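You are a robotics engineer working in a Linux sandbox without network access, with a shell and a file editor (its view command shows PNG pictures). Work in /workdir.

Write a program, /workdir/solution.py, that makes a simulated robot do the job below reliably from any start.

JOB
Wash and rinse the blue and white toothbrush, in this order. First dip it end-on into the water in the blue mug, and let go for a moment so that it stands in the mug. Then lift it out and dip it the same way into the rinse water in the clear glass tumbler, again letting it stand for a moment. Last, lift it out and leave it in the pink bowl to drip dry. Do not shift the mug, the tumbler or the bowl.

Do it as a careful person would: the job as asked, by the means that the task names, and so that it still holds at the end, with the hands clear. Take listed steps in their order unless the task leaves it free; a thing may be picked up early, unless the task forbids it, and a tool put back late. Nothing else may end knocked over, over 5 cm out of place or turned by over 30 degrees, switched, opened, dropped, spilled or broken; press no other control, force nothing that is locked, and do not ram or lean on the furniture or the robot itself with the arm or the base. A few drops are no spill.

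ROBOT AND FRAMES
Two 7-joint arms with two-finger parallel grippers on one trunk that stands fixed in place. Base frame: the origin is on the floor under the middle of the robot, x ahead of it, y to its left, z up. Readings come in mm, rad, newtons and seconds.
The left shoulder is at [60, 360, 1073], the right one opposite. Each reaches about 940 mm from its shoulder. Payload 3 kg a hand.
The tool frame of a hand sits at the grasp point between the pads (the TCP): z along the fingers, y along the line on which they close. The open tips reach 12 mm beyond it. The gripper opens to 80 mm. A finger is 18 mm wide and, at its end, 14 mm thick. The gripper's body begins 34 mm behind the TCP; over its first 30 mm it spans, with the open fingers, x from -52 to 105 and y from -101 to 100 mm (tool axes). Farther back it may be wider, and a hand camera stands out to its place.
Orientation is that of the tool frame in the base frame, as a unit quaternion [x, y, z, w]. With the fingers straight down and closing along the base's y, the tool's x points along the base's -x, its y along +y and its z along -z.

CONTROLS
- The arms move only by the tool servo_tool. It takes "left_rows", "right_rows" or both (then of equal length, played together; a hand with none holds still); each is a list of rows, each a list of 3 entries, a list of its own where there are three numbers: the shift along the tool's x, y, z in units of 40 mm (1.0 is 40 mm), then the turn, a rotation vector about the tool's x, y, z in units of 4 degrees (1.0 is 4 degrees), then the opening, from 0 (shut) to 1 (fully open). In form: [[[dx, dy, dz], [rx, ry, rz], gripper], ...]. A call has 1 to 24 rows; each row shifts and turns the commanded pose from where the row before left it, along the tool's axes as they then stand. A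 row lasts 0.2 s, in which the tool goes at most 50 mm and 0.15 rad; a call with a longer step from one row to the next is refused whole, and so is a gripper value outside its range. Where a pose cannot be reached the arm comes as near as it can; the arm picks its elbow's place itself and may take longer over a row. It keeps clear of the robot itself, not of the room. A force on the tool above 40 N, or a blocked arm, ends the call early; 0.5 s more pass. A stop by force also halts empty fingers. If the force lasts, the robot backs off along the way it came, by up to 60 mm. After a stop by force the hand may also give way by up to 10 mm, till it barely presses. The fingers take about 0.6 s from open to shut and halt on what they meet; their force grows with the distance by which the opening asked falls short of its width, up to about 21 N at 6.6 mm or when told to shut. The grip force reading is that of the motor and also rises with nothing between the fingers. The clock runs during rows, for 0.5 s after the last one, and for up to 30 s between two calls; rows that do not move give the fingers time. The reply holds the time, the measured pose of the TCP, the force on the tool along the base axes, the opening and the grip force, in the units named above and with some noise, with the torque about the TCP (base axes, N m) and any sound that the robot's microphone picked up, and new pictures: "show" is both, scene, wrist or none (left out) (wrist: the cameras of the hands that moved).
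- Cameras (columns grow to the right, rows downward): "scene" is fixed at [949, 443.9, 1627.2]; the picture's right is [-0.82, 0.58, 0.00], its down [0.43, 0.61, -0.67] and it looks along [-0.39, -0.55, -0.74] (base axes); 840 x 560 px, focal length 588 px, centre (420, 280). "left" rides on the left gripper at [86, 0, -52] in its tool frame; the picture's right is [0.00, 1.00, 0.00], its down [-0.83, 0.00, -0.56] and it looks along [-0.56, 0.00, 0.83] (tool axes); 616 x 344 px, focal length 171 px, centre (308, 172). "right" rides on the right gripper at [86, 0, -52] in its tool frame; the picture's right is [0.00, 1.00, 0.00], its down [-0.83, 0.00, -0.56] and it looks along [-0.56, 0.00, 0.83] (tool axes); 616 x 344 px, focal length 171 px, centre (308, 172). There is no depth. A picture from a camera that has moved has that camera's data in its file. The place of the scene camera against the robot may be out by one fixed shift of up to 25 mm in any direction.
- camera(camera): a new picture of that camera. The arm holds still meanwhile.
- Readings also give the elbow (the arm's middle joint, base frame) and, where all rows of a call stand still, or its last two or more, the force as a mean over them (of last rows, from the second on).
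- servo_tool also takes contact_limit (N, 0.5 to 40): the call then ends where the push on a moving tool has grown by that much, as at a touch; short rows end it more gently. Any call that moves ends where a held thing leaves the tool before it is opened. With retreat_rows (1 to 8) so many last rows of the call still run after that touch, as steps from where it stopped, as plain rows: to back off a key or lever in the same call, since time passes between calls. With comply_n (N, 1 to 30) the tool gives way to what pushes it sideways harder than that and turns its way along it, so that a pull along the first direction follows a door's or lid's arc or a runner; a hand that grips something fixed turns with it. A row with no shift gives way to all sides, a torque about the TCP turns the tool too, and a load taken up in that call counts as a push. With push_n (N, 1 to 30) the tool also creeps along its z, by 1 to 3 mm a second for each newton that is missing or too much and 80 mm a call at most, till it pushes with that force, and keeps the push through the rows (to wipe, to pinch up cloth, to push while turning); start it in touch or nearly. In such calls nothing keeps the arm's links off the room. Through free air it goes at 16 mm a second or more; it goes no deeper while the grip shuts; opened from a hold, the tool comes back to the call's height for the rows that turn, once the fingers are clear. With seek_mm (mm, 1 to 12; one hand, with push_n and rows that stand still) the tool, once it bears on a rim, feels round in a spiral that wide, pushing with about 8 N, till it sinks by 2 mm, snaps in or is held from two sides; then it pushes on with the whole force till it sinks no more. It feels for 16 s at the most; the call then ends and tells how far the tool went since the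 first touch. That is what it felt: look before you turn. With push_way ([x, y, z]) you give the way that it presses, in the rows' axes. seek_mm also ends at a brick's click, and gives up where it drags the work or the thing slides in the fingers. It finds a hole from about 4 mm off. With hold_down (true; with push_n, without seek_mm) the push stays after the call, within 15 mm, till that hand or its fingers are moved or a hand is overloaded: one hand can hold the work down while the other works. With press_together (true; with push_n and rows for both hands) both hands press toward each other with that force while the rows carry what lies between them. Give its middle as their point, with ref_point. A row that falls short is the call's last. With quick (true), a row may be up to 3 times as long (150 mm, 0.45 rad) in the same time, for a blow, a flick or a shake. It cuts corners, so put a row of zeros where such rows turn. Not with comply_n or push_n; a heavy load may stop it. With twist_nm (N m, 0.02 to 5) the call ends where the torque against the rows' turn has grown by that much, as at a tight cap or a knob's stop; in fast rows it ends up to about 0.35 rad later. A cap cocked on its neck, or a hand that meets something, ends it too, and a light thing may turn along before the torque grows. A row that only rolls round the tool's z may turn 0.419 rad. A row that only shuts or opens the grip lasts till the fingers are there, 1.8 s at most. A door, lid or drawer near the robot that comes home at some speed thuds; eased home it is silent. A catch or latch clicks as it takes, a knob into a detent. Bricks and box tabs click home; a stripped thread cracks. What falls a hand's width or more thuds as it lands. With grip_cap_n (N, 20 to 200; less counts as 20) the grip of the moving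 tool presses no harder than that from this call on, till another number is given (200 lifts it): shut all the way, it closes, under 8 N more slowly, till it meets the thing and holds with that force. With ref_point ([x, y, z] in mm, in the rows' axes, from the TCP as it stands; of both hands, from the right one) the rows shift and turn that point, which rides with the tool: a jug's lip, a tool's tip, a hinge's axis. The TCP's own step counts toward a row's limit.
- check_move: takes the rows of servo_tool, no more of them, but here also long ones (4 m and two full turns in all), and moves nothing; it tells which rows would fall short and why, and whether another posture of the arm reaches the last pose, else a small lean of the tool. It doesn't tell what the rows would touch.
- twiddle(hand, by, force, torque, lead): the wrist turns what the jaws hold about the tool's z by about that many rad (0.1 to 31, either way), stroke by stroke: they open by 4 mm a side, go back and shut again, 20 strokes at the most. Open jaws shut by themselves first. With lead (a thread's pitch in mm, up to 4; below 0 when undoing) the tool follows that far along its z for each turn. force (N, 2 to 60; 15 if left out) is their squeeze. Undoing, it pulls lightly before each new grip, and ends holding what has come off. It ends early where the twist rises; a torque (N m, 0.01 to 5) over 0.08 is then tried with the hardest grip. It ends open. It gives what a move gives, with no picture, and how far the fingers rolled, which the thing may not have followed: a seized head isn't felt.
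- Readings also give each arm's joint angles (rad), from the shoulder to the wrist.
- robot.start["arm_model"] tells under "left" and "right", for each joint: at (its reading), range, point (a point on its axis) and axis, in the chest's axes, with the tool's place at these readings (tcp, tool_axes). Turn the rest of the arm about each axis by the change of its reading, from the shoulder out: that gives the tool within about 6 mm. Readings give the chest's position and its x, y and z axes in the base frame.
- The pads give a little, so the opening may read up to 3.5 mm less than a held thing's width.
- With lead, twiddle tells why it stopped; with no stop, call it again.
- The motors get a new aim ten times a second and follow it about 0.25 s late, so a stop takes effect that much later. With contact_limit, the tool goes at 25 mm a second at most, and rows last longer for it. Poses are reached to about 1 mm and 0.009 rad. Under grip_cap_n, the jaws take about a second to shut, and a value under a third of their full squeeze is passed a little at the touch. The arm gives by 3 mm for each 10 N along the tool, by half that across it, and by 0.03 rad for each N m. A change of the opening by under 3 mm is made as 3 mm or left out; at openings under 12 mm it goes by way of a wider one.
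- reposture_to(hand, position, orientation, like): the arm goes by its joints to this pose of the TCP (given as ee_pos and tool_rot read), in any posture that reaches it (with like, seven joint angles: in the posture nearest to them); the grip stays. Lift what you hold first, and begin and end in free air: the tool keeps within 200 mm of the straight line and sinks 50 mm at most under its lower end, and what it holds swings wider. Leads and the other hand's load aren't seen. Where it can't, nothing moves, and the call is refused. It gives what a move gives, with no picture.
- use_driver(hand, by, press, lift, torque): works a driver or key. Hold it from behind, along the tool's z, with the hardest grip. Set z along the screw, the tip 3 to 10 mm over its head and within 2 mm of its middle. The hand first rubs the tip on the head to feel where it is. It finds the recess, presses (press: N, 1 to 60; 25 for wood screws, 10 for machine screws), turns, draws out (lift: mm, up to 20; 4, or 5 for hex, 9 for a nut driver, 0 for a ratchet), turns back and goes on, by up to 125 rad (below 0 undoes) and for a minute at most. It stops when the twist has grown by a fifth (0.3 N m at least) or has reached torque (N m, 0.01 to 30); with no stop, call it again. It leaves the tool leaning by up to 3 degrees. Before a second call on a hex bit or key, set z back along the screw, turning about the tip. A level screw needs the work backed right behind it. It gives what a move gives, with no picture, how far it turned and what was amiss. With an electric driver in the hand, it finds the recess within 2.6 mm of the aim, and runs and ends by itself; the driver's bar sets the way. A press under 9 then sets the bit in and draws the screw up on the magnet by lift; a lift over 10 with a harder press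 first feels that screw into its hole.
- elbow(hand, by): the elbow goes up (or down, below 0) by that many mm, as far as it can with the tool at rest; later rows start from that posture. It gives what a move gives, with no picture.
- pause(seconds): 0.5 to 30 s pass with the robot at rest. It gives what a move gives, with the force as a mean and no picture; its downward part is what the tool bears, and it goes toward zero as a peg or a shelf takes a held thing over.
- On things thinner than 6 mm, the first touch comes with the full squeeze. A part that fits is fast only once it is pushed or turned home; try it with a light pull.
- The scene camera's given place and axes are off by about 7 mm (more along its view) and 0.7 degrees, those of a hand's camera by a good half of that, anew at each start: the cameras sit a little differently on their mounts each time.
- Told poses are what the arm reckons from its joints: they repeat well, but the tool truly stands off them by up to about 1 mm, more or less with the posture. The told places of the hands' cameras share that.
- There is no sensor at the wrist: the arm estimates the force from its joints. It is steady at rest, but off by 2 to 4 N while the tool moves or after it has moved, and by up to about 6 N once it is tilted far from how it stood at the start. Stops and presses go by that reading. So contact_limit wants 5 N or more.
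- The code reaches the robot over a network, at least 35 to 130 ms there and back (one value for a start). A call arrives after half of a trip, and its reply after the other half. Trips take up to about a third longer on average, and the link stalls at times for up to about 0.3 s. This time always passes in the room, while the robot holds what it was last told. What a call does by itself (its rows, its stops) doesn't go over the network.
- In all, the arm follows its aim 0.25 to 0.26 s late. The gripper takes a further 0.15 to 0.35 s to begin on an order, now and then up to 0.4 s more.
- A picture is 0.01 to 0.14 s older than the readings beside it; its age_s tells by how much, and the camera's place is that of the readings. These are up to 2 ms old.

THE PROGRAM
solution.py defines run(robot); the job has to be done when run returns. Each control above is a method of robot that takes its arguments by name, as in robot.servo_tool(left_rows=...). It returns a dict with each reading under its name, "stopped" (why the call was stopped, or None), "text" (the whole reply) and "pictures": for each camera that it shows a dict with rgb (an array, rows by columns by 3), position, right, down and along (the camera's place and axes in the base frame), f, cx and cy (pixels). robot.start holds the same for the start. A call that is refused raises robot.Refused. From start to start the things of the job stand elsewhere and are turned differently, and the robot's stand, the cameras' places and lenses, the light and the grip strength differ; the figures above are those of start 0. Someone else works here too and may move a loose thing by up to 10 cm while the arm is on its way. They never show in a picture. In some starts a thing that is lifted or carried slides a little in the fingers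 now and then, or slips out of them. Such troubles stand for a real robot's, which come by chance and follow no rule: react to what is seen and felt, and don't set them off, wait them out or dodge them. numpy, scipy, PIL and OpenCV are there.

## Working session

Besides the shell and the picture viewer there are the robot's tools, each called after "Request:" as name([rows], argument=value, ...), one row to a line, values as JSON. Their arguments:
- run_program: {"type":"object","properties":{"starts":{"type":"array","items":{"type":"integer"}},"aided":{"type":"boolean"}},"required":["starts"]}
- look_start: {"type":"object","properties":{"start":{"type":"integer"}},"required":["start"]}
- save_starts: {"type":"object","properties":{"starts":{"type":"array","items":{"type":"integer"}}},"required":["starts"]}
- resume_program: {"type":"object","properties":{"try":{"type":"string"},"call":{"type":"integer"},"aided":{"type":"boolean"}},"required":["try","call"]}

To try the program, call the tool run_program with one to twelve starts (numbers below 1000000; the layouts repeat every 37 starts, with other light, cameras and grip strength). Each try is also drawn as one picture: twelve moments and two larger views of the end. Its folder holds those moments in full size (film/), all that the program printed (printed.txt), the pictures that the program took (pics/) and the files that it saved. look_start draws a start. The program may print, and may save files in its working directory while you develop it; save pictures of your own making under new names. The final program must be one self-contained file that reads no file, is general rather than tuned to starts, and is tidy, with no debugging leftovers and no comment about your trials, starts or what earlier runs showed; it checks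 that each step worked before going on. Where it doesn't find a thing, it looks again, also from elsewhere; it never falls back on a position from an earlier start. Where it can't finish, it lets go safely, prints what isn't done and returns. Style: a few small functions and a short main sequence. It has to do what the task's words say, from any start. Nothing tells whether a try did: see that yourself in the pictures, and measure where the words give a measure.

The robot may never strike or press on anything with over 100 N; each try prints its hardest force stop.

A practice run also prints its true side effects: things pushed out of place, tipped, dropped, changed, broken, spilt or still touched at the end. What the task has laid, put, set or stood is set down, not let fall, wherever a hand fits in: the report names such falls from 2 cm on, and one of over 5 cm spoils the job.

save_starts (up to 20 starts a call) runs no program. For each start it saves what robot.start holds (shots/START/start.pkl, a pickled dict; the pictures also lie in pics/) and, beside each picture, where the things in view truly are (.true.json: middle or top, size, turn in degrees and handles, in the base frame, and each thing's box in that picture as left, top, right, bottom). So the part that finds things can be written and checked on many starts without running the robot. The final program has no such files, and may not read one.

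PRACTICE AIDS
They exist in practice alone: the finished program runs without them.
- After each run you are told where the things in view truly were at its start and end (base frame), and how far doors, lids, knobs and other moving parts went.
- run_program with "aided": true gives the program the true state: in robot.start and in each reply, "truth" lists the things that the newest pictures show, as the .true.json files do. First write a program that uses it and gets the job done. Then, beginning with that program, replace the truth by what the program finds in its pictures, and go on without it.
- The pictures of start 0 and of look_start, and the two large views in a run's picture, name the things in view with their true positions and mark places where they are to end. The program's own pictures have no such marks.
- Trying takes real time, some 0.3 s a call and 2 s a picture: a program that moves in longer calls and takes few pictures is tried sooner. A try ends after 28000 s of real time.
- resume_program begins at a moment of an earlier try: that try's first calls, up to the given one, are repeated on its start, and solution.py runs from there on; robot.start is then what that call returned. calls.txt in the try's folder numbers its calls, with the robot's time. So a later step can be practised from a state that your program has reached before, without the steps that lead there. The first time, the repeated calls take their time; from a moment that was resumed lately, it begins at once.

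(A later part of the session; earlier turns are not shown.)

```bash
cd /workdir/dev; cat c_see.py
```

```text
# ---------------------------------------------------------------- seeing

CELL = 6.0
CELLS = grid(np.arange(150, 1290, CELL), np.arange(-700, 700, CELL))  # of the height map
PAD_CORNER = np.array([9.0, 49.2, -5.0])  # of an open finger, on the camera's side (tool frame)
SPOTS = np.r_[5, 5, 5, np.arange(6, 104, 4), np.arange(108, 185, 10), 184, 184]  # places on the brush that are looked at
CAPS = (1 * (SPOTS == 184) - (SPOTS == 5))[:, None]  # those at which its ends are looked at in place of its sides
GIRTH = np.interp(SPOTS, [5, 50, 95, 125, 145, 160], [5, 6.6, 5.2, 3.8, 4, 6])  # its radius there
ON_GRIP = (SPOTS > BLUE_GRIP[0]) & (SPOTS < BLUE_GRIP[1])
ANCHORS = np.array([20.0, 120.0])  # two places that fix its pose


class View:
    def __init__(self, picture, arm=None):
        self.rgb, self.f, self.centre = picture["rgb"], picture["f"], np.array([picture["cx"], picture["cy"]])
        self.axes = np.column_stack([picture["right"], picture["down"], picture["along"]])
        self.place = picture["position"] + (arm.rot @ arm.camera_shift if arm else 0)
        self.logs = np.log(cv2.GaussianBlur(self.rgb.astype(np.float32), (0, 0), 0.6) + 15)
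        self.logs[int(0.92 * len(self.rgb)):] = np.nan  # the hand's body

    def pixels(self, points):
        local = (points - self.place) @ self.axes
        return self.centre - 0.5 + self.f * local[..., :2] / np.maximum(local[..., 2:], 1e-3)

    def colours(self, points):
        """The logarithms of red, green and blue at these points; NaN where they are out of sight."""
        where = self.pixels(points).astype(np.float32).clip(-9, 9999).reshape(len(points), -1, 2)
        return cv2.remap(self.logs, where, None, cv2.INTER_LINEAR, borderValue=(np.nan,) * 3).reshape(points.shape)


def likeness(view, ends):
    """For brushes with these anchor points: how well (0 to 1) each spot shows its colour and edges; NaN if unseen."""
    way = unit(ends[:, 1:] - ends[:, :1])
    axis = ends[:, :1] + (SPOTS - ANCHORS[0])[:, None] * way
    sight, radius = unit(view.place - axis), GIRTH[:, None]
    side = unit(np.cross(way, sight))
    front = np.where(CAPS, sight, np.cross(side, way))
    score = 1
    for turn in (-side, side):
        outward = np.where(CAPS, CAPS * np.cross(sight, side) + 0.2 * turn, turn)
        within, beside = view.colours(axis + radius * (front + 0.4 * outward)), view.colours(axis + (radius + 2.5) * outward)
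        blue = within[..., 2] - within[..., 0]
        white = np.exp(-(blue / 0.3) ** 2) * np.clip(within[..., 1] - 3.8, 0, 1)
        colour = np.where(ON_GRIP, np.clip(blue / 0.35, 0, 1), white)
        score = score * colour * (0.25 + 0.75 * np.tanh(np.linalg.norm(within - beside, axis=-1) / 0.6))
    return np.sqrt(score)


def rate_brushes(views, ends):
    """The mean likeness of both the blue and the white parts in these views; near views count most."""
    scores = np.array([likeness(view, ends) for view in views])
    near = np.array([np.linalg.norm(ends.mean(1) - view.place, axis=1) ** -2 for view in views])
    weights = (near / near.max(0))[..., None] * np.where(np.isnan(scores), 0.1, 1)
    spots = (weights * np.nan_to_num(scores)).sum(0), weights.sum(0)
    blue, white = (spots[0][:, part].sum(1) / spots[1][:, part].sum(1) for part in (ON_GRIP, ~ON_GRIP))
    return np.sqrt(blue * white)


def fit_brush(views, guesses, loose, sure=0.33):
    """The brush that suits the views best, near one of the guesses; the rows of loose are its likely shifts."""
    guesses = np.resize([guess.at(ANCHORS) for guess in guesses], (max(len(guesses), 4000), 2, 3))
    ends = guesses + RANDOM.normal(size=guesses.shape) @ loose
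    hopeful = rate_brushes(views, ends).argsort()[-100:]
    guesses, ends = guesses[hopeful], ends[hopeful]
    for _ in range(20):
        stray = (((ends[:, None] - guesses) @ np.linalg.inv(loose)) ** 2).sum((2, 3)).min(1)
        elite = ends[(rate_brushes(views, ends) - 0.06 * np.log1p(stray / 8)).argsort()[-30:]]
        a, b, c = elite[RANDOM.integers(30, size=(3, 200))]
        ends = np.vstack([elite, a + 0.6 * (b - c) + 0.1 * RANDOM.normal(size=a.shape) @ loose])
    fit_brush.score = rate_brushes(views, elite[-1:])[0]
    if rate_brushes(views, elite[-1:])[0] < sure:
        raise Trouble("the brush is not to be seen")
    first, second = elite[-1]
    way = unit(second - first)
    return Brush(first - ANCHORS[0] * way, way)


def search_brush(views, heights, vessels):
    """Try every thin blue patch as the grip of the lying brush, and every way in which it can stand in a vessel."""
    points = np.dstack([CELLS, heights + 5])
    blue = -blend(views, points)[0].sum(-1)
    thin = ndimage.gaussian_filter(ndimage.white_tophat(blue, 7), 2)
    peaks = np.where(thin == ndimage.maximum_filter(thin, 5), thin, 0).ravel().argsort()[-60:]
    lying = [Brush(point - along * way, way) for point in points.reshape(-1, 3)[peaks] for way in ring(48) for along in (45, 60, 75)]
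    return fit_brush(views, lying + 10 * [brush for vessel in vessels for brush in vessel.resting()], np.diag([3, 3, 2]), 0.5)


def blend(views, points):
    """The mean tint and edge direction (a doubled angle) that the views show on a level grid; near views count most."""
    total = weight = 0
    for view in views:
        colours = view.colours(points)
        slope = cv2.Sobel(colours, -1, 0, 1) + 1j * cv2.Sobel(colours, -1, 1, 0)
        edge = (slope ** 2).sum(-1) / ((abs(slope) ** 2).sum(-1) + 0.1)
        seen = ~np.isnan(edge) & (view.pixels(points)[..., 1] < 0.63 * len(view.rgb))  # clear of the fingers
        near = (seen * np.linalg.norm(points - view.place, axis=-1) ** -3)[..., None]
        total, weight = total + near * np.nan_to_num(np.dstack([-np.diff(colours), edge.real, edge.imag])), weight + near
    return np.split(total / (weight + 1e-15), 2, -1)


def rate_rims(views, vessel, middle, span, pitch):
    """Places within span of middle, and how well (up to 1) each would do as the middle of the vessel's rim."""
    reach = int(vessel.radius / pitch) + 6
    steps = pitch * np.arange(-span // pitch - reach, span // pitch + reach + 1)
    points = middle + grid(steps, steps, [0])[:, :, 0]
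    offset = grid(*2 * [pitch * np.arange(-reach, reach + 1)]) @ [1, 1j]
    rings, tints = [], []
    for depth, radius in vessel.circles:
        tint, edge = blend(views, points - depth * UP)
        band, disc = np.exp(-0.5 * ((abs(offset) - radius) / max(pitch, radius / 30)) ** 2), abs(offset) < 0.7 * radius
        kernel = band / band.sum() * np.exp(2j * np.angle(offset))
        rings.append(cv2.filter2D(edge[..., 0], -1, kernel.real) + cv2.filter2D(edge[..., 1], -1, kernel.imag))
        tints.append(cv2.filter2D(tint, -1, disc / disc.sum()))
    score = np.mean(rings, 0) * np.exp(-((tints[0] - vessel.tint) ** 2).sum(-1) / 0.3 ** 2)
    return points[reach:-reach, reach:-reach].reshape(-1, 3), score[reach:-reach, reach:-reach].ravel()


def find_rim(views, vessel, others, middle, span, lifts=(0,)):
    """The best place for the vessel's rim that is clear of the other vessels."""
    pitch = vessel.radius / (20 if span > 200 else 35)
    points, score = map(np.concatenate, zip(*(rate_rims(views, vessel, middle + lift * UP, span, pitch) for lift in lifts)))
    for other in others:
        score[np.linalg.norm((points - other.rim)[:, :2], axis=1) < other.radius + vessel.radius - 10] = 0
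    find_rim.score = score.max()
    if score.max() < 0.21:
        raise Trouble(f"the {vessel.name} is not to be seen")
    return points[score.argmax()]


def find_vessel(views, vessel, others, table):
    rim = find_rim(views, vessel, others, np.array([700, 0, table + vessel.height]), 450, np.arange(0, vessel.raised + 1, 16))
    return find_rim(views, vessel, others, rim, 20, np.arange(-12, 13, 2) if vessel.raised else [0])


def camera_shift(view, pos, rot):
    """How far a hand's camera sits from its told place (tool frame), by the edges of the open fingers' pads."""
    along = np.linspace(1, 15, 8)[:, None]
    edge = np.vstack([PAD_CORNER + along * UP, PAD_CORNER - along * X])
    outward = np.repeat([[0, 0.8, 0], [0, 0.4, -0.6]], len(along), 0)

    def brightness(points, shifts):
        both = np.vstack([points, points * [1, -1, 1]])
        return np.nan_to_num(view.colours(pos + (both - shifts[:, None]) @ rot.T).mean(-1))

    shift = np.zeros(3)
    for step in (1, 1 / 12):
        shifts = shift + step * grid(*3 * [np.arange(-15, 16)]).reshape(-1, 3)
        rise = (brightness(edge + outward, shifts) - brightness(edge - outward, shifts)).reshape(len(shifts), 4, -1).mean(2)
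        shift = shifts[np.sqrt(rise.clip(0)).mean(1).argmax()]
    return shift


def cloud(a, b):
    """The points that two views from side by side both show."""
    if (b.place - a.place) @ a.axes[:, 0] < 0:
        a, b = b, a
    base, right = np.linalg.norm(b.place - a.place), unit(b.place - a.place)
    down, f, reach = unit(np.cross(a.axes[:, 2], right)), 1.5 * a.f, 144
    rays = np.cross(right, down) + grid(np.arange(-255, 225), np.arange(-450 - reach, 450)) @ [down, right] / f
    pair = [cv2.remap(view.rgb, view.pixels(view.place + 1000 * rays).astype(np.float32), None, cv2.INTER_LINEAR) for view in (a, b)]
    matcher = cv2.StereoSGBM_create(0, reach, 5, P1=600, P2=3600, disp12MaxDiff=1, uniquenessRatio=10,
                                    speckleWindowSize=150, speckleRange=1, mode=cv2.STEREO_SGBM_MODE_HH)
    parallax = matcher.compute(*pair) / 16
    seen = parallax > f * base / 750
    return a.place + rays[seen] * (f * base / parallax[seen])[:, None]


def relief(clouds):
    """The table's height, and over each cell the highest level on which three clouds agree."""
    levels = np.arange(600, 1110, 10.0)
    bins = [np.r_[c - step / 2, c[-1] + step / 2] for c, step in ((CELLS[:, 0, 0], CELL), (CELLS[0, :, 1], CELL), (levels, 10))]
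    votes = sum(ndimage.maximum_filter(np.histogramdd(points, bins)[0] > 0, (1, 1, 3)).astype(int) for points in clouds)
    table, z = levels[votes.sum((0, 1)).argmax()], np.concatenate(clouds)[:, 2]
    for _ in range(3):
        table = np.median(z[abs(z - table) < 15])
    return table, ndimage.grey_closing(((votes >= 3) * (levels - 10)).max(-1), 3)
```

```bash
cd /workdir/dev; cat d_plan.py
```

```text
# ---------------------------------------------------------------- planning

END_ON = Brush(-TAIL_HOLD * UP, UP)
LEVEL_JAWS = np.array([-35, 0, 35, 145, 180, 215])  # rolls about the brush at which no finger is under it


class Stance(NamedTuple):
    """A way for an arm to hold the brush at some place, reached straight from a hover place."""
    merit: float
    arm: Arm
    brush: Brush
    hold: Brush         # the brush in the tool frame
    pos: np.ndarray
    rot: np.ndarray
    back: np.ndarray    # from there to the hover place
    joints: np.ndarray  # at the hover place

    def times(self, factor):
        return self._replace(merit=self.merit * factor)


def best(options):
    return max(options, key=lambda option: option.merit)


class Space:
    """The room left over the table."""

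    def __init__(self, table, heights):
        self.table = table
        top = ndimage.binary_fill_holes(ndimage.binary_closing(heights > table - 30, iterations=8))
        self.inland = CELL * ndimage.distance_transform_edt(top)
        self.heights = np.where(heights > table + 25, heights, table)
        self.measure()

    def add(self, vessel):
        self.heights[np.linalg.norm(CELLS - vessel.rim[:2], axis=-1) < vessel.radius + 3] = vessel.rim[2]
        self.measure()

    def measure(self):
        self.field = CELL * ndimage.distance_transform_edt(
            self.table + CELL * np.arange(75) > np.where(self.heights > self.table, self.heights, 0)[..., None])

    def gaps(self, balls):
        cell = (balls[..., :3] - [*CELLS[0, 0], self.table]) / CELL
        return ndimage.map_coordinates(self.field, np.moveaxis(cell, -1, 0), order=1, cval=300) - balls[..., 3]

    def gap(self, balls):
        """The least gap to the things and to the table top."""
        return np.minimum(self.gaps(balls), balls[..., 2] - balls[..., 3] - self.table + 5).min(-1)

    def sheltered(self, points):
        """From 0 beyond the table's edge to 1 well within it."""
        cell = (points[..., :2] - CELLS[0, 0]) / CELL
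        return np.minimum(ndimage.map_coordinates(self.inland, np.moveaxis(cell, -1, 0), order=1) / 150, 1)


def side_hold(along, slant):
    """A hold across the lying brush with the fingertips just over the table; slant: degrees about the jaws' line."""
    turn = rotmat(np.radians(-slant) * Y)
    way, down = turn @ X, turn @ UP * np.sign(turn[0, 0])
    return Brush((12 * down[2] + 9 * abs(down[0]) - 3.2) * down - along * way, way)


def tool_pose(brush, hold, roll):
    """The tool pose that has this hold at the brush's place, rolled about it by so many degrees."""
    across, jaws = rotmat(np.radians(roll) * brush.way) @ unit(np.cross(brush.way, UP)), unit(Y - hold.way[1] * hold.way)
    rot = np.column_stack([brush.way, across, np.cross(brush.way, across)]) @ [hold.way, jaws, np.cross(hold.way, jaws)]
    return brush.tail - rot @ hold.tail, rot


def tail_room(hold):
    """The gap between a hand with this hold and another that takes the tail end-on."""
    poses = [tool_pose(Brush(0 * X, X), *how) for how in ((hold, 0), (END_ON, 90), (END_ON, 270))]
    hands = placed(TOOL_BALLS, *map(np.array, zip(*poses)))
    return spacing(hands[0], hands[1:]).max()


def stances(space, arm, wishes):
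    """Rate (brush, hold, roll, back) wishes from 0 to 1 by clearance and ease; a number for back means along the tool."""
    pos, rot = map(np.array, zip(*(tool_pose(*wish[:3]) for wish in wishes)))
    back = np.array([wish[3] if np.ndim(wish[3]) else -wish[3] * r[:, 2] for wish, r in zip(wishes, rot)])
    merit, joints = np.zeros(len(pos)), np.zeros((len(pos), 7))
    gap = np.min([np.minimum(space.gap(placed(HAND_BALLS, at, rot)), space.gaps(placed(FINGER_BALLS, at + 12 * UP, rot)).min(1) + 5)
                  for at in pos + np.linspace(0, 1, 5)[:, None, None] * back], 0)
    fit = np.flatnonzero((gap > 6) & arm.may_reach(pos, rot) & arm.may_reach(pos + back, rot))
    for roll in (0.5, -2.2) if len(fit) else ():
        there, ease = arm.inverse(pos[fit], rot[fit], np.r_[arm.REST[:6], roll])
        above, ease_above = arm.inverse((pos + back)[fit], rot[fit], there)
        room = np.min([gap[fit], space.gap(arm.forearm(there)) - 10, space.gap(arm.forearm(above)) - 10], 0)
        worth = np.clip((room - 6) / 30, 0, 1) ** 0.7 * np.clip(np.minimum(ease, ease_above) / 0.5, 0, 1) ** 0.5
        worth *= 1 - 0.08 * abs(above[:, 4]) - 0.03 * abs(above[:, 6] - arm.REST[6])
        better = worth > merit[fit]
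        merit[fit[better]], joints[fit[better]] = worth[better], above[better]
    return [Stance(m, arm, *wish[:2], *rest) for m, wish, *rest in zip(merit, wishes, pos, rot, back, joints)]


def plan_puts(space, arms, vessels, hold=END_ON):
    """Each arm's best way to put the brush in the first vessel, such that it can be taken on to the others."""
    vessel, compass = vessels[0], ring(18)

    def round_the_compass(arm, how, hold, back):
        brushes = [vessel.leaning(way, how) for way in compass]
        options = stances(space, arm, [(brush, hold, roll, back(brush)) for brush in brushes for roll in LEVEL_JAWS])
        return [best(options[i:i + len(LEVEL_JAWS)]) for i in range(0, len(options), len(LEVEL_JAWS))]

    onward = np.ones(len(compass))
    if vessels[1:]:
        then = plan_puts(space, arms, vessels[1:])
        onward = np.max([[pick.merit * then[arm].merit for pick in round_the_compass(arm, vessel.rest, END_ON, lambda _: 70)] for arm in arms], 0)
        onward = (onward + ndimage.minimum_filter(onward, 3, mode="wrap") + 0.01) / 2
    return {arm: best(map(Stance.times, round_the_compass(arm, vessel.put, hold, vessel.way_out), onward)) for arm in arms}


def plan_handover(space, giver, hold, taker):
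    """The best pair of stances at which the giver offers the tail to the taker."""
    rolls = np.arange(0, 360, 45)
    ways = [rotmat(-taker.side * np.radians(turn) * UP) @ rotmat(np.radians(dip) * Y) @ X for turn in (45, 80) for dip in (15, 45)]
    brushes = [Brush(middle + space.table * UP - 95 * way, way)
               for middle in grid([560, 680], [-90, 90], [220, 300]).reshape(-1, 3) for way in ways]
    offers = stances(space, giver, [(brush, hold, roll, 70) for brush in brushes for roll in rolls])
    takes = stances(space, taker, [(brush, END_ON, roll + turn, 80) for turn in (90, 270) for brush in brushes for roll in rolls])
    pairs = [(offers[0].times(0), takes[0])]
    for offer, take in zip(2 * offers, takes):
        if offer.merit * take.merit:
            hands = [placed(TOOL_BALLS, s.pos[None], s.rot[None])[0] for s in (offer, take)]
            limbs = [s.arm.forearm(s.joints[None])[0] for s in (offer, take)]
            gap = min(spacing(*hands), spacing(limbs[0], np.vstack([hands[1], limbs[1]])) - 50, spacing(hands[0], limbs[1]) - 50)
            over_table = 0.3 + 0.7 * space.sheltered(offer.brush.balls).mean()
            pairs.append((offer.times(take.merit * np.clip((gap - 3) / 20, 0, 1) * over_table), take))
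    return max(pairs, key=lambda pair: pair[0].merit)


def plan_pick(space, arms, brush, puts):
    """The best way to pick the brush up: end-on by an arm that goes on with it, else across it.

    Where room is short the jaws come down askew and swivel the brush as they shut, or take it anywhere to move it."""
    wishes, factors = [], []
    for along, slant, skew in product(range(25, 150, 20), (-18, 0, 22, 45, 180, 202, 225), (0, -20, 20, -38, 38)):
        way = rotmat(np.radians(skew) * UP) @ brush.way
        swivelled, hold = Brush(brush.at(along) - along * way, way), side_hold(along, slant)
        if not skew or space.gaps(swivelled.balls).min() > 5:
            wishes.append((swivelled, hold, 180 * (slant > 90), 100 * UP))
            strain = abs(skew) / 100 + abs(along - 85) / 200 + abs((slant + 90) % 180 - 90) / 300
            factors.append(np.interp(tail_room(hold), [10, 11, 25], [0.15, 0.35, 0.5]) * max(1 - strain, 0.2))
    options = []
    for arm, other in (arms, arms[::-1]):
        options += [pick.times(puts[arm].merit) for pick in stances(space, arm, [(brush, END_ON, roll, 70) for roll in LEVEL_JAWS])]
        options += map(Stance.times, stances(space, arm, wishes), (puts[other].merit + 0.05) * np.array(factors))
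    return best(options)._replace(brush=brush)


def plan_relay(space, arm):
    """The best way to lay the held brush down where there is room to pick it up anew: flat, or else tip first."""
    middles = grid(np.arange(500, 760, 30), np.arange(-240, 300, 30), [space.table + 5]).reshape(-1, 3)
    flat = [Brush(middle - 95 * way, way) for middle in middles for way in ring(8)]
    balls = np.array([brush.balls for brush in flat])
    room = np.minimum(space.gaps(balls[:, 3:]).min(1), 130) * np.minimum(space.sheltered(balls).min(1), 0.4)
    wishes, factors = [], []
    for i, dip, roll in product(room.argsort()[-40:], (0, 0.3, 0.6), (0, 180)):
        way = unit(flat[i].way - dip * UP)
        wishes.append((Brush(flat[i].at(LENGTH) - LENGTH * way, way), arm.held, roll, 100 * UP))
        factors.append(room[i] * 0.01 ** dip)
    return best(map(Stance.times, stances(space, arm, wishes), factors))


def route(space, arm, goal, others):
    """Closely spaced postures from here to the goal: the best of many bowed ways that keep clear of all else."""
    bows = RANDOM.normal([0, -0.15, 0, 0, 0, 0.1, 0], [0.3, 0.3, 0.01, 0.4, 0.1, 0.4, 0.1], (150, 7))
    bows *= np.linspace(0, 1.3, len(bows))[:, None]

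    def ways(bows, count):
        part = np.linspace(0, 1, count)[:, None]
        return arm.joints + part * (goal - arm.joints) + np.sin(np.pi * part) ** 0.8 * bows[:, None]

    joints = ways(bows, 40)
    balls = arm.balls(joints.reshape(-1, 7))
    gap = np.minimum(space.gap(balls), spacing(balls[:, ::2], others[::2]) - 10).reshape(len(bows), -1)
    ease = np.minimum(np.minimum(joints - arm.low, arm.high - joints).min(-1), joints[..., 3] - 0.5)
    cost = np.linalg.norm(bows, axis=1) + 30 * (np.clip(1 - gap / 45, 0, None) ** 2).mean(1)
    if arm.held:
        cost -= 2 * space.sheltered(balls[:, -5]).reshape(len(bows), -1).mean(1)
    cost[(gap.min(1) < min(gap[0, 0] - 3, gap[0, -1] - 3, 15)) | (ease.min(1) < min(ease[0, 0] - 0.01, 0.08))] = np.inf
    if np.isinf(cost.min()):
        raise Trouble("there is no clear way for the arm")
    return ways(bows[[cost.argmin()]], 1000)[0]
```

```bash
cd /workdir/dev; cat f_job.py; cat z_dev.py; cat lab.py
```

```text
# ---------------------------------------------------------------- the job

class Job:
    def __init__(self, robot):
        self.robot = robot
        self.arms = [Arm(robot, "left"), Arm(robot, "right")]
        self.vessels = vessels()
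        self.space = None
        self.brush = None    # where it was last seen outside the hands
        self.left_in = None  # the vessel in which it has been let go

    def other(self, arm):
        return self.arms[arm is self.arms[0]]

    def holder(self):
        return next((arm for arm in self.arms if arm.held), None)

    def travel(self, arm, joints, end):
        other = self.other(arm)
        others = other.balls(other.joints[None])[0]
        if self.brush and not self.holder():
            others = np.vstack([others, self.brush.balls])
        pos, rot = arm.forward(route(self.space, arm, joints, others))[:2]
        part = np.linspace(0, 1, len(pos))[:, None]
        stop = arm.servo(arm.rows(pos + (1 - part) * (arm.pos - pos[0]) + part * (end - pos[-1]), rot, 36))
        if stop or np.linalg.norm(arm.pos - end) > 15:
            raise Trouble(f"the {arm.name} arm has not arrived ({stop})")

    def hover(self, stance):
        if stance.merit <= 0:
            raise Trouble("the place is out of reach or too cramped")
        self.travel(stance.arm, stance.joints, stance.pos + stance.back)

    def park(self, arm):
        place = np.array([400, 400 * arm.side, 1260])
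        if np.linalg.norm(arm.pos - place) > 20:
            self.travel(arm, arm.inverse(place[None], FINGERS_DOWN[None], np.r_[arm.REST[:6], 0])[0][0], place)

    def survey(self):
        """Look the table over with the free hands, each time from other places."""
        for arm in self.arms if self.space else ():
            self.park(arm)
        rows = scan(self.robot, [arm for arm in self.arms if not arm.held], RANDOM.uniform([-30, -30, 0], 30) * bool(self.space))
        views = [view for row in rows for view in row]
        if not self.holder():
            self.space = Space(*relief([cloud(*pair) for row in rows for pair in zip(row, row[1:])]))
        for i, vessel in enumerate(self.vessels):
            vessel.rim = find_vessel(views, vessel, self.vessels[:i], self.space.table)
            self.space.add(vessel)
        if not self.holder():
            self.brush = search_brush(views, self.space.heights, self.vessels)

    def glance(self):
        """Look for a lost brush from where the hands are."""
        if not self.holder():
            self.robot.pause(seconds=1)
            self.brush = search_brush([arm.look() for arm in self.arms], self.space.heights, self.vessels)

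    def inspect(self, arm):
        """See how the brush sits in the fingers, where it may have slid or swung."""
        view, along = arm.look(), -arm.held.tail @ arm.held.way
        ways = rotmat(np.radians(np.arange(-56, 57, 7))[:, None] * Y) @ arm.held.way
        guesses = [arm.carried(Brush(arm.held.at(along) - (along + slid) * way, way)) for way in ways for slid in range(-24, 25, 6)]
        arm.held = fit_brush([view], guesses, (arm.rot * [2.5, 1, 2.5]).T).within(arm.pos, arm.rot)
        return view

    def grasp(self, stance, loose):
        """Close in on the brush by sight and shut the fingers on it."""
        arm, views = stance.arm, []
        arm.opening = AJAR
        self.hover(stance)
        try:
            for left in (0.6, 0.3, 0):
                views.append(arm.look())
                self.brush = fit_brush(views[-1:], [self.brush], loose)
                self.brush = fit_brush(views, [self.brush], loose)
                pos, rot = arm.aligned(self.brush, stance.brush.within(stance.pos, stance.rot))
                arm.creep(pos + left * stance.back, rot)
            arm.grip(0)
            if not 4 < arm.width < 20:
                raise Trouble("the fingers have missed the brush")
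        except Trouble:
            arm.release(AJAR, stance.pos + stance.back - arm.pos)
            raise
        arm.held = stance.hold

    def pick(self, vessels):
        stance = plan_pick(self.space, self.arms, self.brush, plan_puts(self.space, self.arms, vessels))
        arm, inside = stance.arm, [vessel for vessel in self.vessels if vessel.contains(self.brush)]
        self.park(self.other(arm))
        self.grasp(stance, np.diag([6, 6, 4 if inside else 1.5]))
        self.left_in = None
        arm.move(arm.pos + (inside[0].way_out(self.brush) if inside else 100 * UP), step=12)
        self.inspect(arm)

    def hand_over(self, giver):
        offer, take = plan_handover(self.space, giver, giver.held, self.other(giver))
        self.hover(offer)
        giver.move(offer.pos, offer.rot)
        self.inspect(giver)
        if giver.held.apart(offer.hold) > 25:
            return
        self.brush = giver.carried(giver.held)
        self.grasp(take, 4 * np.eye(3))
        giver.release(AJAR, offer.back)
        self.park(giver)

    def lay_down(self, arm):
        stance = plan_relay(self.space, arm)
        self.hover(stance)
        arm.creep(stance.pos, stance.rot)
        self.brush = arm.carried(arm.held)
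        arm.release(AJAR, stance.back)

    def put(self, stance, vessel):
        """Stand the brush in the vessel and draw the hand away, unless the plan no longer fits what the hand sees."""
        arm = stance.arm
        self.hover(stance)
        rim = find_rim([self.inspect(arm)], vessel, [other for other in self.vessels if other is not vessel], vessel.rim, 130)
        if np.linalg.norm(rim - vessel.rim) > 8:
            vessel.rim = rim
            return self.space.add(vessel)
        if arm.held.apart(stance.hold) > 25:
            return
        pos, rot = arm.aligned(stance.brush, arm.held)
        arm.move(pos + stance.back, rot)
        try:
            arm.creep(pos, rot)
        except Trouble:
            arm.move(pos + stance.back)
            raise
        self.left_in, self.brush = vessel, stance.brush
        arm.release(1, -60 * rot[:, 2])
        self.robot.pause(seconds=2)
        self.brush = fit_brush([arm.look()], vessel.resting(), 4 * np.eye(3))

    def advance(self, vessels):
        """Take the next step towards the first of these vessels."""
        arm = self.holder()
        if not arm:
            return self.pick(vessels)
        if arm.held.way[2] > 0.7:
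            stance = plan_puts(self.space, self.arms, vessels, arm.held)[arm]
            if stance.merit:
                return self.put(stance, vessels[0])
        if tail_room(arm.held) > 6:
            return self.hand_over(arm)
        self.lay_down(arm)

    def stand_in(self, vessels):
        """Get the brush to stand in the first of these vessels, looking anew after each mishap; tells whether it does."""
        looks = [self.glance] if self.space else []
        look = None if self.space else self.survey
        for _ in range(STEPS):
            try:
                if look:
                    look()
                if self.left_in is vessels[0] and vessels[0].contains(self.brush):
                    return True
                self.advance(vessels)
                look, looks = None, [self.glance]
            except Trouble as trouble:
                print(f"On the way to the {vessels[0].name}: {trouble}.")
                look = looks.pop() if looks else self.survey
        return False


def run(robot):
    job = Job(robot)
    for i, vessel in enumerate(job.vessels):
        if not job.stand_in(job.vessels[i:]):
            print("NOT DONE", vessel.name)
            break
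    for arm in job.arms:
        job.park(arm)


import pickle, time, traceback
from scipy.optimize import least_squares
def true_brush(t):
    h, c, yaw = np.array(t['handles'][0]), np.array(t['centre']), np.radians(t['yaw'])
    def fr(x): return Rotation.from_euler('ZYX', [x[2], x[0], x[1]]).as_matrix()
    def res(x):
        R = fr(x)
        return np.r_[(R @ [38, 0, 4] - (c - h)) / .5, (np.degrees(np.arccos(np.clip(R[2, 2], -1, 1))) - t['tilt']) / .4, (x[2] - yaw) / .006,
                     (184 * abs(R[2, 0]) + 6 + 11 * np.hypot(R[2, 1], R[2, 2]) ** 2 - np.diff(t['foot_top_z'])[0]) / 4]
    p0 = -np.arcsin(np.clip((c - h)[2] / 38.2, -1, 1))
    x = min((least_squares(res, [p0, r, yaw]) for r in (.1, 1.6, -1.6, 3)), key=lambda r: r.cost).x
    R = fr(x); p = (h + c - R @ [38, 0, 4]) / 2
    return Brush(p - 57 * R[:, 0], R[:, 0])
class DEV:
    T = {}; log = []; n = 0; lines = []
def say(*a):
    DEV.lines.append(' '.join(map(str, a)))
class Spy:
    def __init__(s, robot):
        s._r = robot; s.start = robot.start; s.Refused = robot.Refused; s.note(robot.start, 'start')
    def note(s, r, name):
        for t in r.get('truth') or []:
            o = DEV.T.get(t['name'])
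            if o and t['name'] not in ('toothbrush', 'book', 'map bundle') and np.linalg.norm(np.subtract(o['centre'], t['centre'])) > 1.9: print(DEV.n, 'MOVED', t['name'], o['centre'], t['centre'])
            DEV.T[t['name']] = t
        b = [t for t in r.get('truth') or [] if t['name'] == 'toothbrush']
        say(DEV.n, name, r.get('clock'), r.get('stopped'), *[(np.round(r[h + '_ee_pos']).tolist(), r[h + '_gripper_width']) for h in ('left', 'right') if h + '_ee_pos' in r],
            *[(t['handles'][0], t['yaw'], t['tilt'], t['foot_top_z']) for t in b])
        if r.get('stopped'): print(DEV.n, 'STOP', r['stopped'])
        if 'sound' in r['text'].lower() or 'thud' in r['text'].lower(): say('   TEXT', r['text'][:600])
    def __getattr__(s, name):
        def call(**k):
            r = getattr(s._r, name)(**k); DEV.n += 1; s.note(r, name); return r
        return call
_vinit = View.__init__
def _init(self, picture, arm=None):
    _vinit(self, picture, arm)
    self.meta = dict(sum=int(picture['rgb'].sum()), place=self.place, axes=self.axes, f=self.f, centre=self.centre, n=DEV.n, T=dict(DEV.T),
                     arm=arm and dict(name=arm.name, pos=arm.pos, rot=arm.rot, width=arm.width, held=arm.held and tuple(arm.held), shift=arm.camera_shift))
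View.__init__ = _init
def plain(a):
    if isinstance(a, Brush): return ('brush', tuple(a))
    if isinstance(a, Vessel): return ('vessel', a.name, a.rim)
    if isinstance(a, View): return ('view', a.meta)
    if isinstance(a, list): return [plain(x) for x in a]
    return a
def spy(name):
    f = globals()[name]
    def g(*a, **k):
        if DEV.depth: return f(*a, **k)
        e = dict(fn=name, args=[plain(x) for x in a], n=DEV.n, stage=DEV.stage, out=None, T=dict(DEV.T)); DEV.log.append(e); DEV.depth += 1
        try: out = f(*a, **k)
        finally: DEV.depth -= 1
        e['out'] = plain(out)
        if isinstance(out, Brush) and 'toothbrush' in DEV.T:
            t = true_brush(DEV.T['toothbrush']); err = [(out.at(s) - t.at(s)).round(1) for s in (22, 100, 190)]; say('   ', name, DEV.stage, 'err', *err)
            if np.linalg.norm(err[0]) > 5 or np.linalg.norm(err[2]) > 18: print(DEV.n, 'ERR', name, DEV.stage, *err)
        return out
    globals()[name] = g
DEV.depth = 0; DEV.stage = ''
for _n in ('find_vessel', 'check_vessel', 'search_brush', 'fit_brush', 'standing_brush'): spy(_n)
def stage(name):
    f = getattr(Job, name)
    def g(self, *a):
        old = DEV.stage; DEV.stage = old + '/' + name; say('==', DEV.stage, *[(x.arm.name, round(float(x.merit), 2), x.pos.round(), x.hold.tail.round(), x.hold.way.round(2)) for x in a if isinstance(x, Stance)])
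        try: return f(self, *a)
        except Trouble: print(DEV.n, 'in', DEV.stage) if not old else 0; raise
        finally: DEV.stage = old
    setattr(Job, name, g)
for _n in ('survey', 'grasp', 'inspect', 'pick', 'hand_over', 'relay', 'put', 'hover', 'park'): stage(_n)
_relief = relief
def relief(c):
    out = _relief(c); DEV.log.append(dict(fn='relief', out=out, n=DEV.n)); return out
_run = run
def run(robot):
    try: _run(Spy(robot))
    except Exception: print(traceback.format_exc()[-700:])
    pickle.dump(DEV.log, open('log.pkl', 'wb')); open('trace.txt', 'w').write('\n'.join(DEV.lines))
import pickle,sys,glob,os,time,json
import common
src=open('z_dev.py').read()
exec(''.join(open(f).read() for f in ('a_base.py','b_arm.py','c_things.py','c_see.py' if os.path.exists('c_see.py') else 'c_see0.py','d_plan.py'))+src[:src.index('class DEV')])
def logs(run): return pickle.load(open(f'../runs/{run}/log.pkl','rb'))
_idx={}
def index(run):
    f=f'../runs/{run}/sums.pkl'
    if run not in _idx:
        if not os.path.exists(f): pickle.dump({int(cv2.imread(p).sum()):p for p in glob.glob(f'../runs/{run}/pics/*.png')},open(f,'wb'))
        _idx[run]=pickle.load(open(f,'rb'))
    return _idx[run]
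class FakeArm: pass
def mkview(run,m):
    p=index(run)[m['sum']]; a=None
    if m['arm']:
        a=FakeArm(); a.__dict__.update(m['arm']); a.camera_shift=a.shift; a.held=a.held and Brush(*a.held)
    v=View(dict(rgb=cv2.imread(p)[...,::-1].copy(),f=m['f'],cx=m['centre'][0],cy=m['centre'][1],right=m['axes'][:,0],down=m['axes'][:,1],along=m['axes'][:,2],position=m['place']-(a.rot@a.shift if a else 0)),a)
    v.meta=m; v.path=p; return v
def unplain(run,a):
    if isinstance(a,list): return [unplain(run,x) for x in a]
    if isinstance(a,tuple) and isinstance(a[0],str):
        if a[0]=='view': return mkview(run,a[1])
        if a[0]=='brush': return Brush(*a[1])
        v=[v for v in vessels() if v.name==a[1]][0]; v.rim=a[2]; return v
    return a
def true_rim(T,name):
    t=T[name]; rim=np.array([*t['centre'][:2],t['foot_top_z'][1]])
    if name=='mug': rim[:2]-=18.5*np.array([np.cos(np.radians(t['yaw'])),np.sin(np.radians(t['yaw']))])
    return rim
def strip(v,b,k=3):
    s=np.arange(-15,205,1/k); t=np.arange(-16,16,1/k); c=b.at(s); side=unit(np.cross(b.way,c-v.place))
    im=cv2.remap(v.rgb,v.pixels(c[None]+t[:,None,None]*side[None]).astype('f4'),None,cv2.INTER_CUBIC)
    for x in (0,24,95,150,190): im[:8,int((x+15)*k)]=(255,255,0); im[-8:,int((x+15)*k)]=(255,255,0)
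    for y in (-7.5,0,7.5): im[int((y+16)*k),::12]=(255,0,0)
    return im

def scan_views(run):
    e=[e for e in logs(run) if e['fn']=='find_vessel'][0]
    return unplain(run,e['args'][0]),e['T']
def old_views(s):
    import data
    P=data.views(s); return [View(p) for p in P['left']+P['right']],common.truth(s%37)
```

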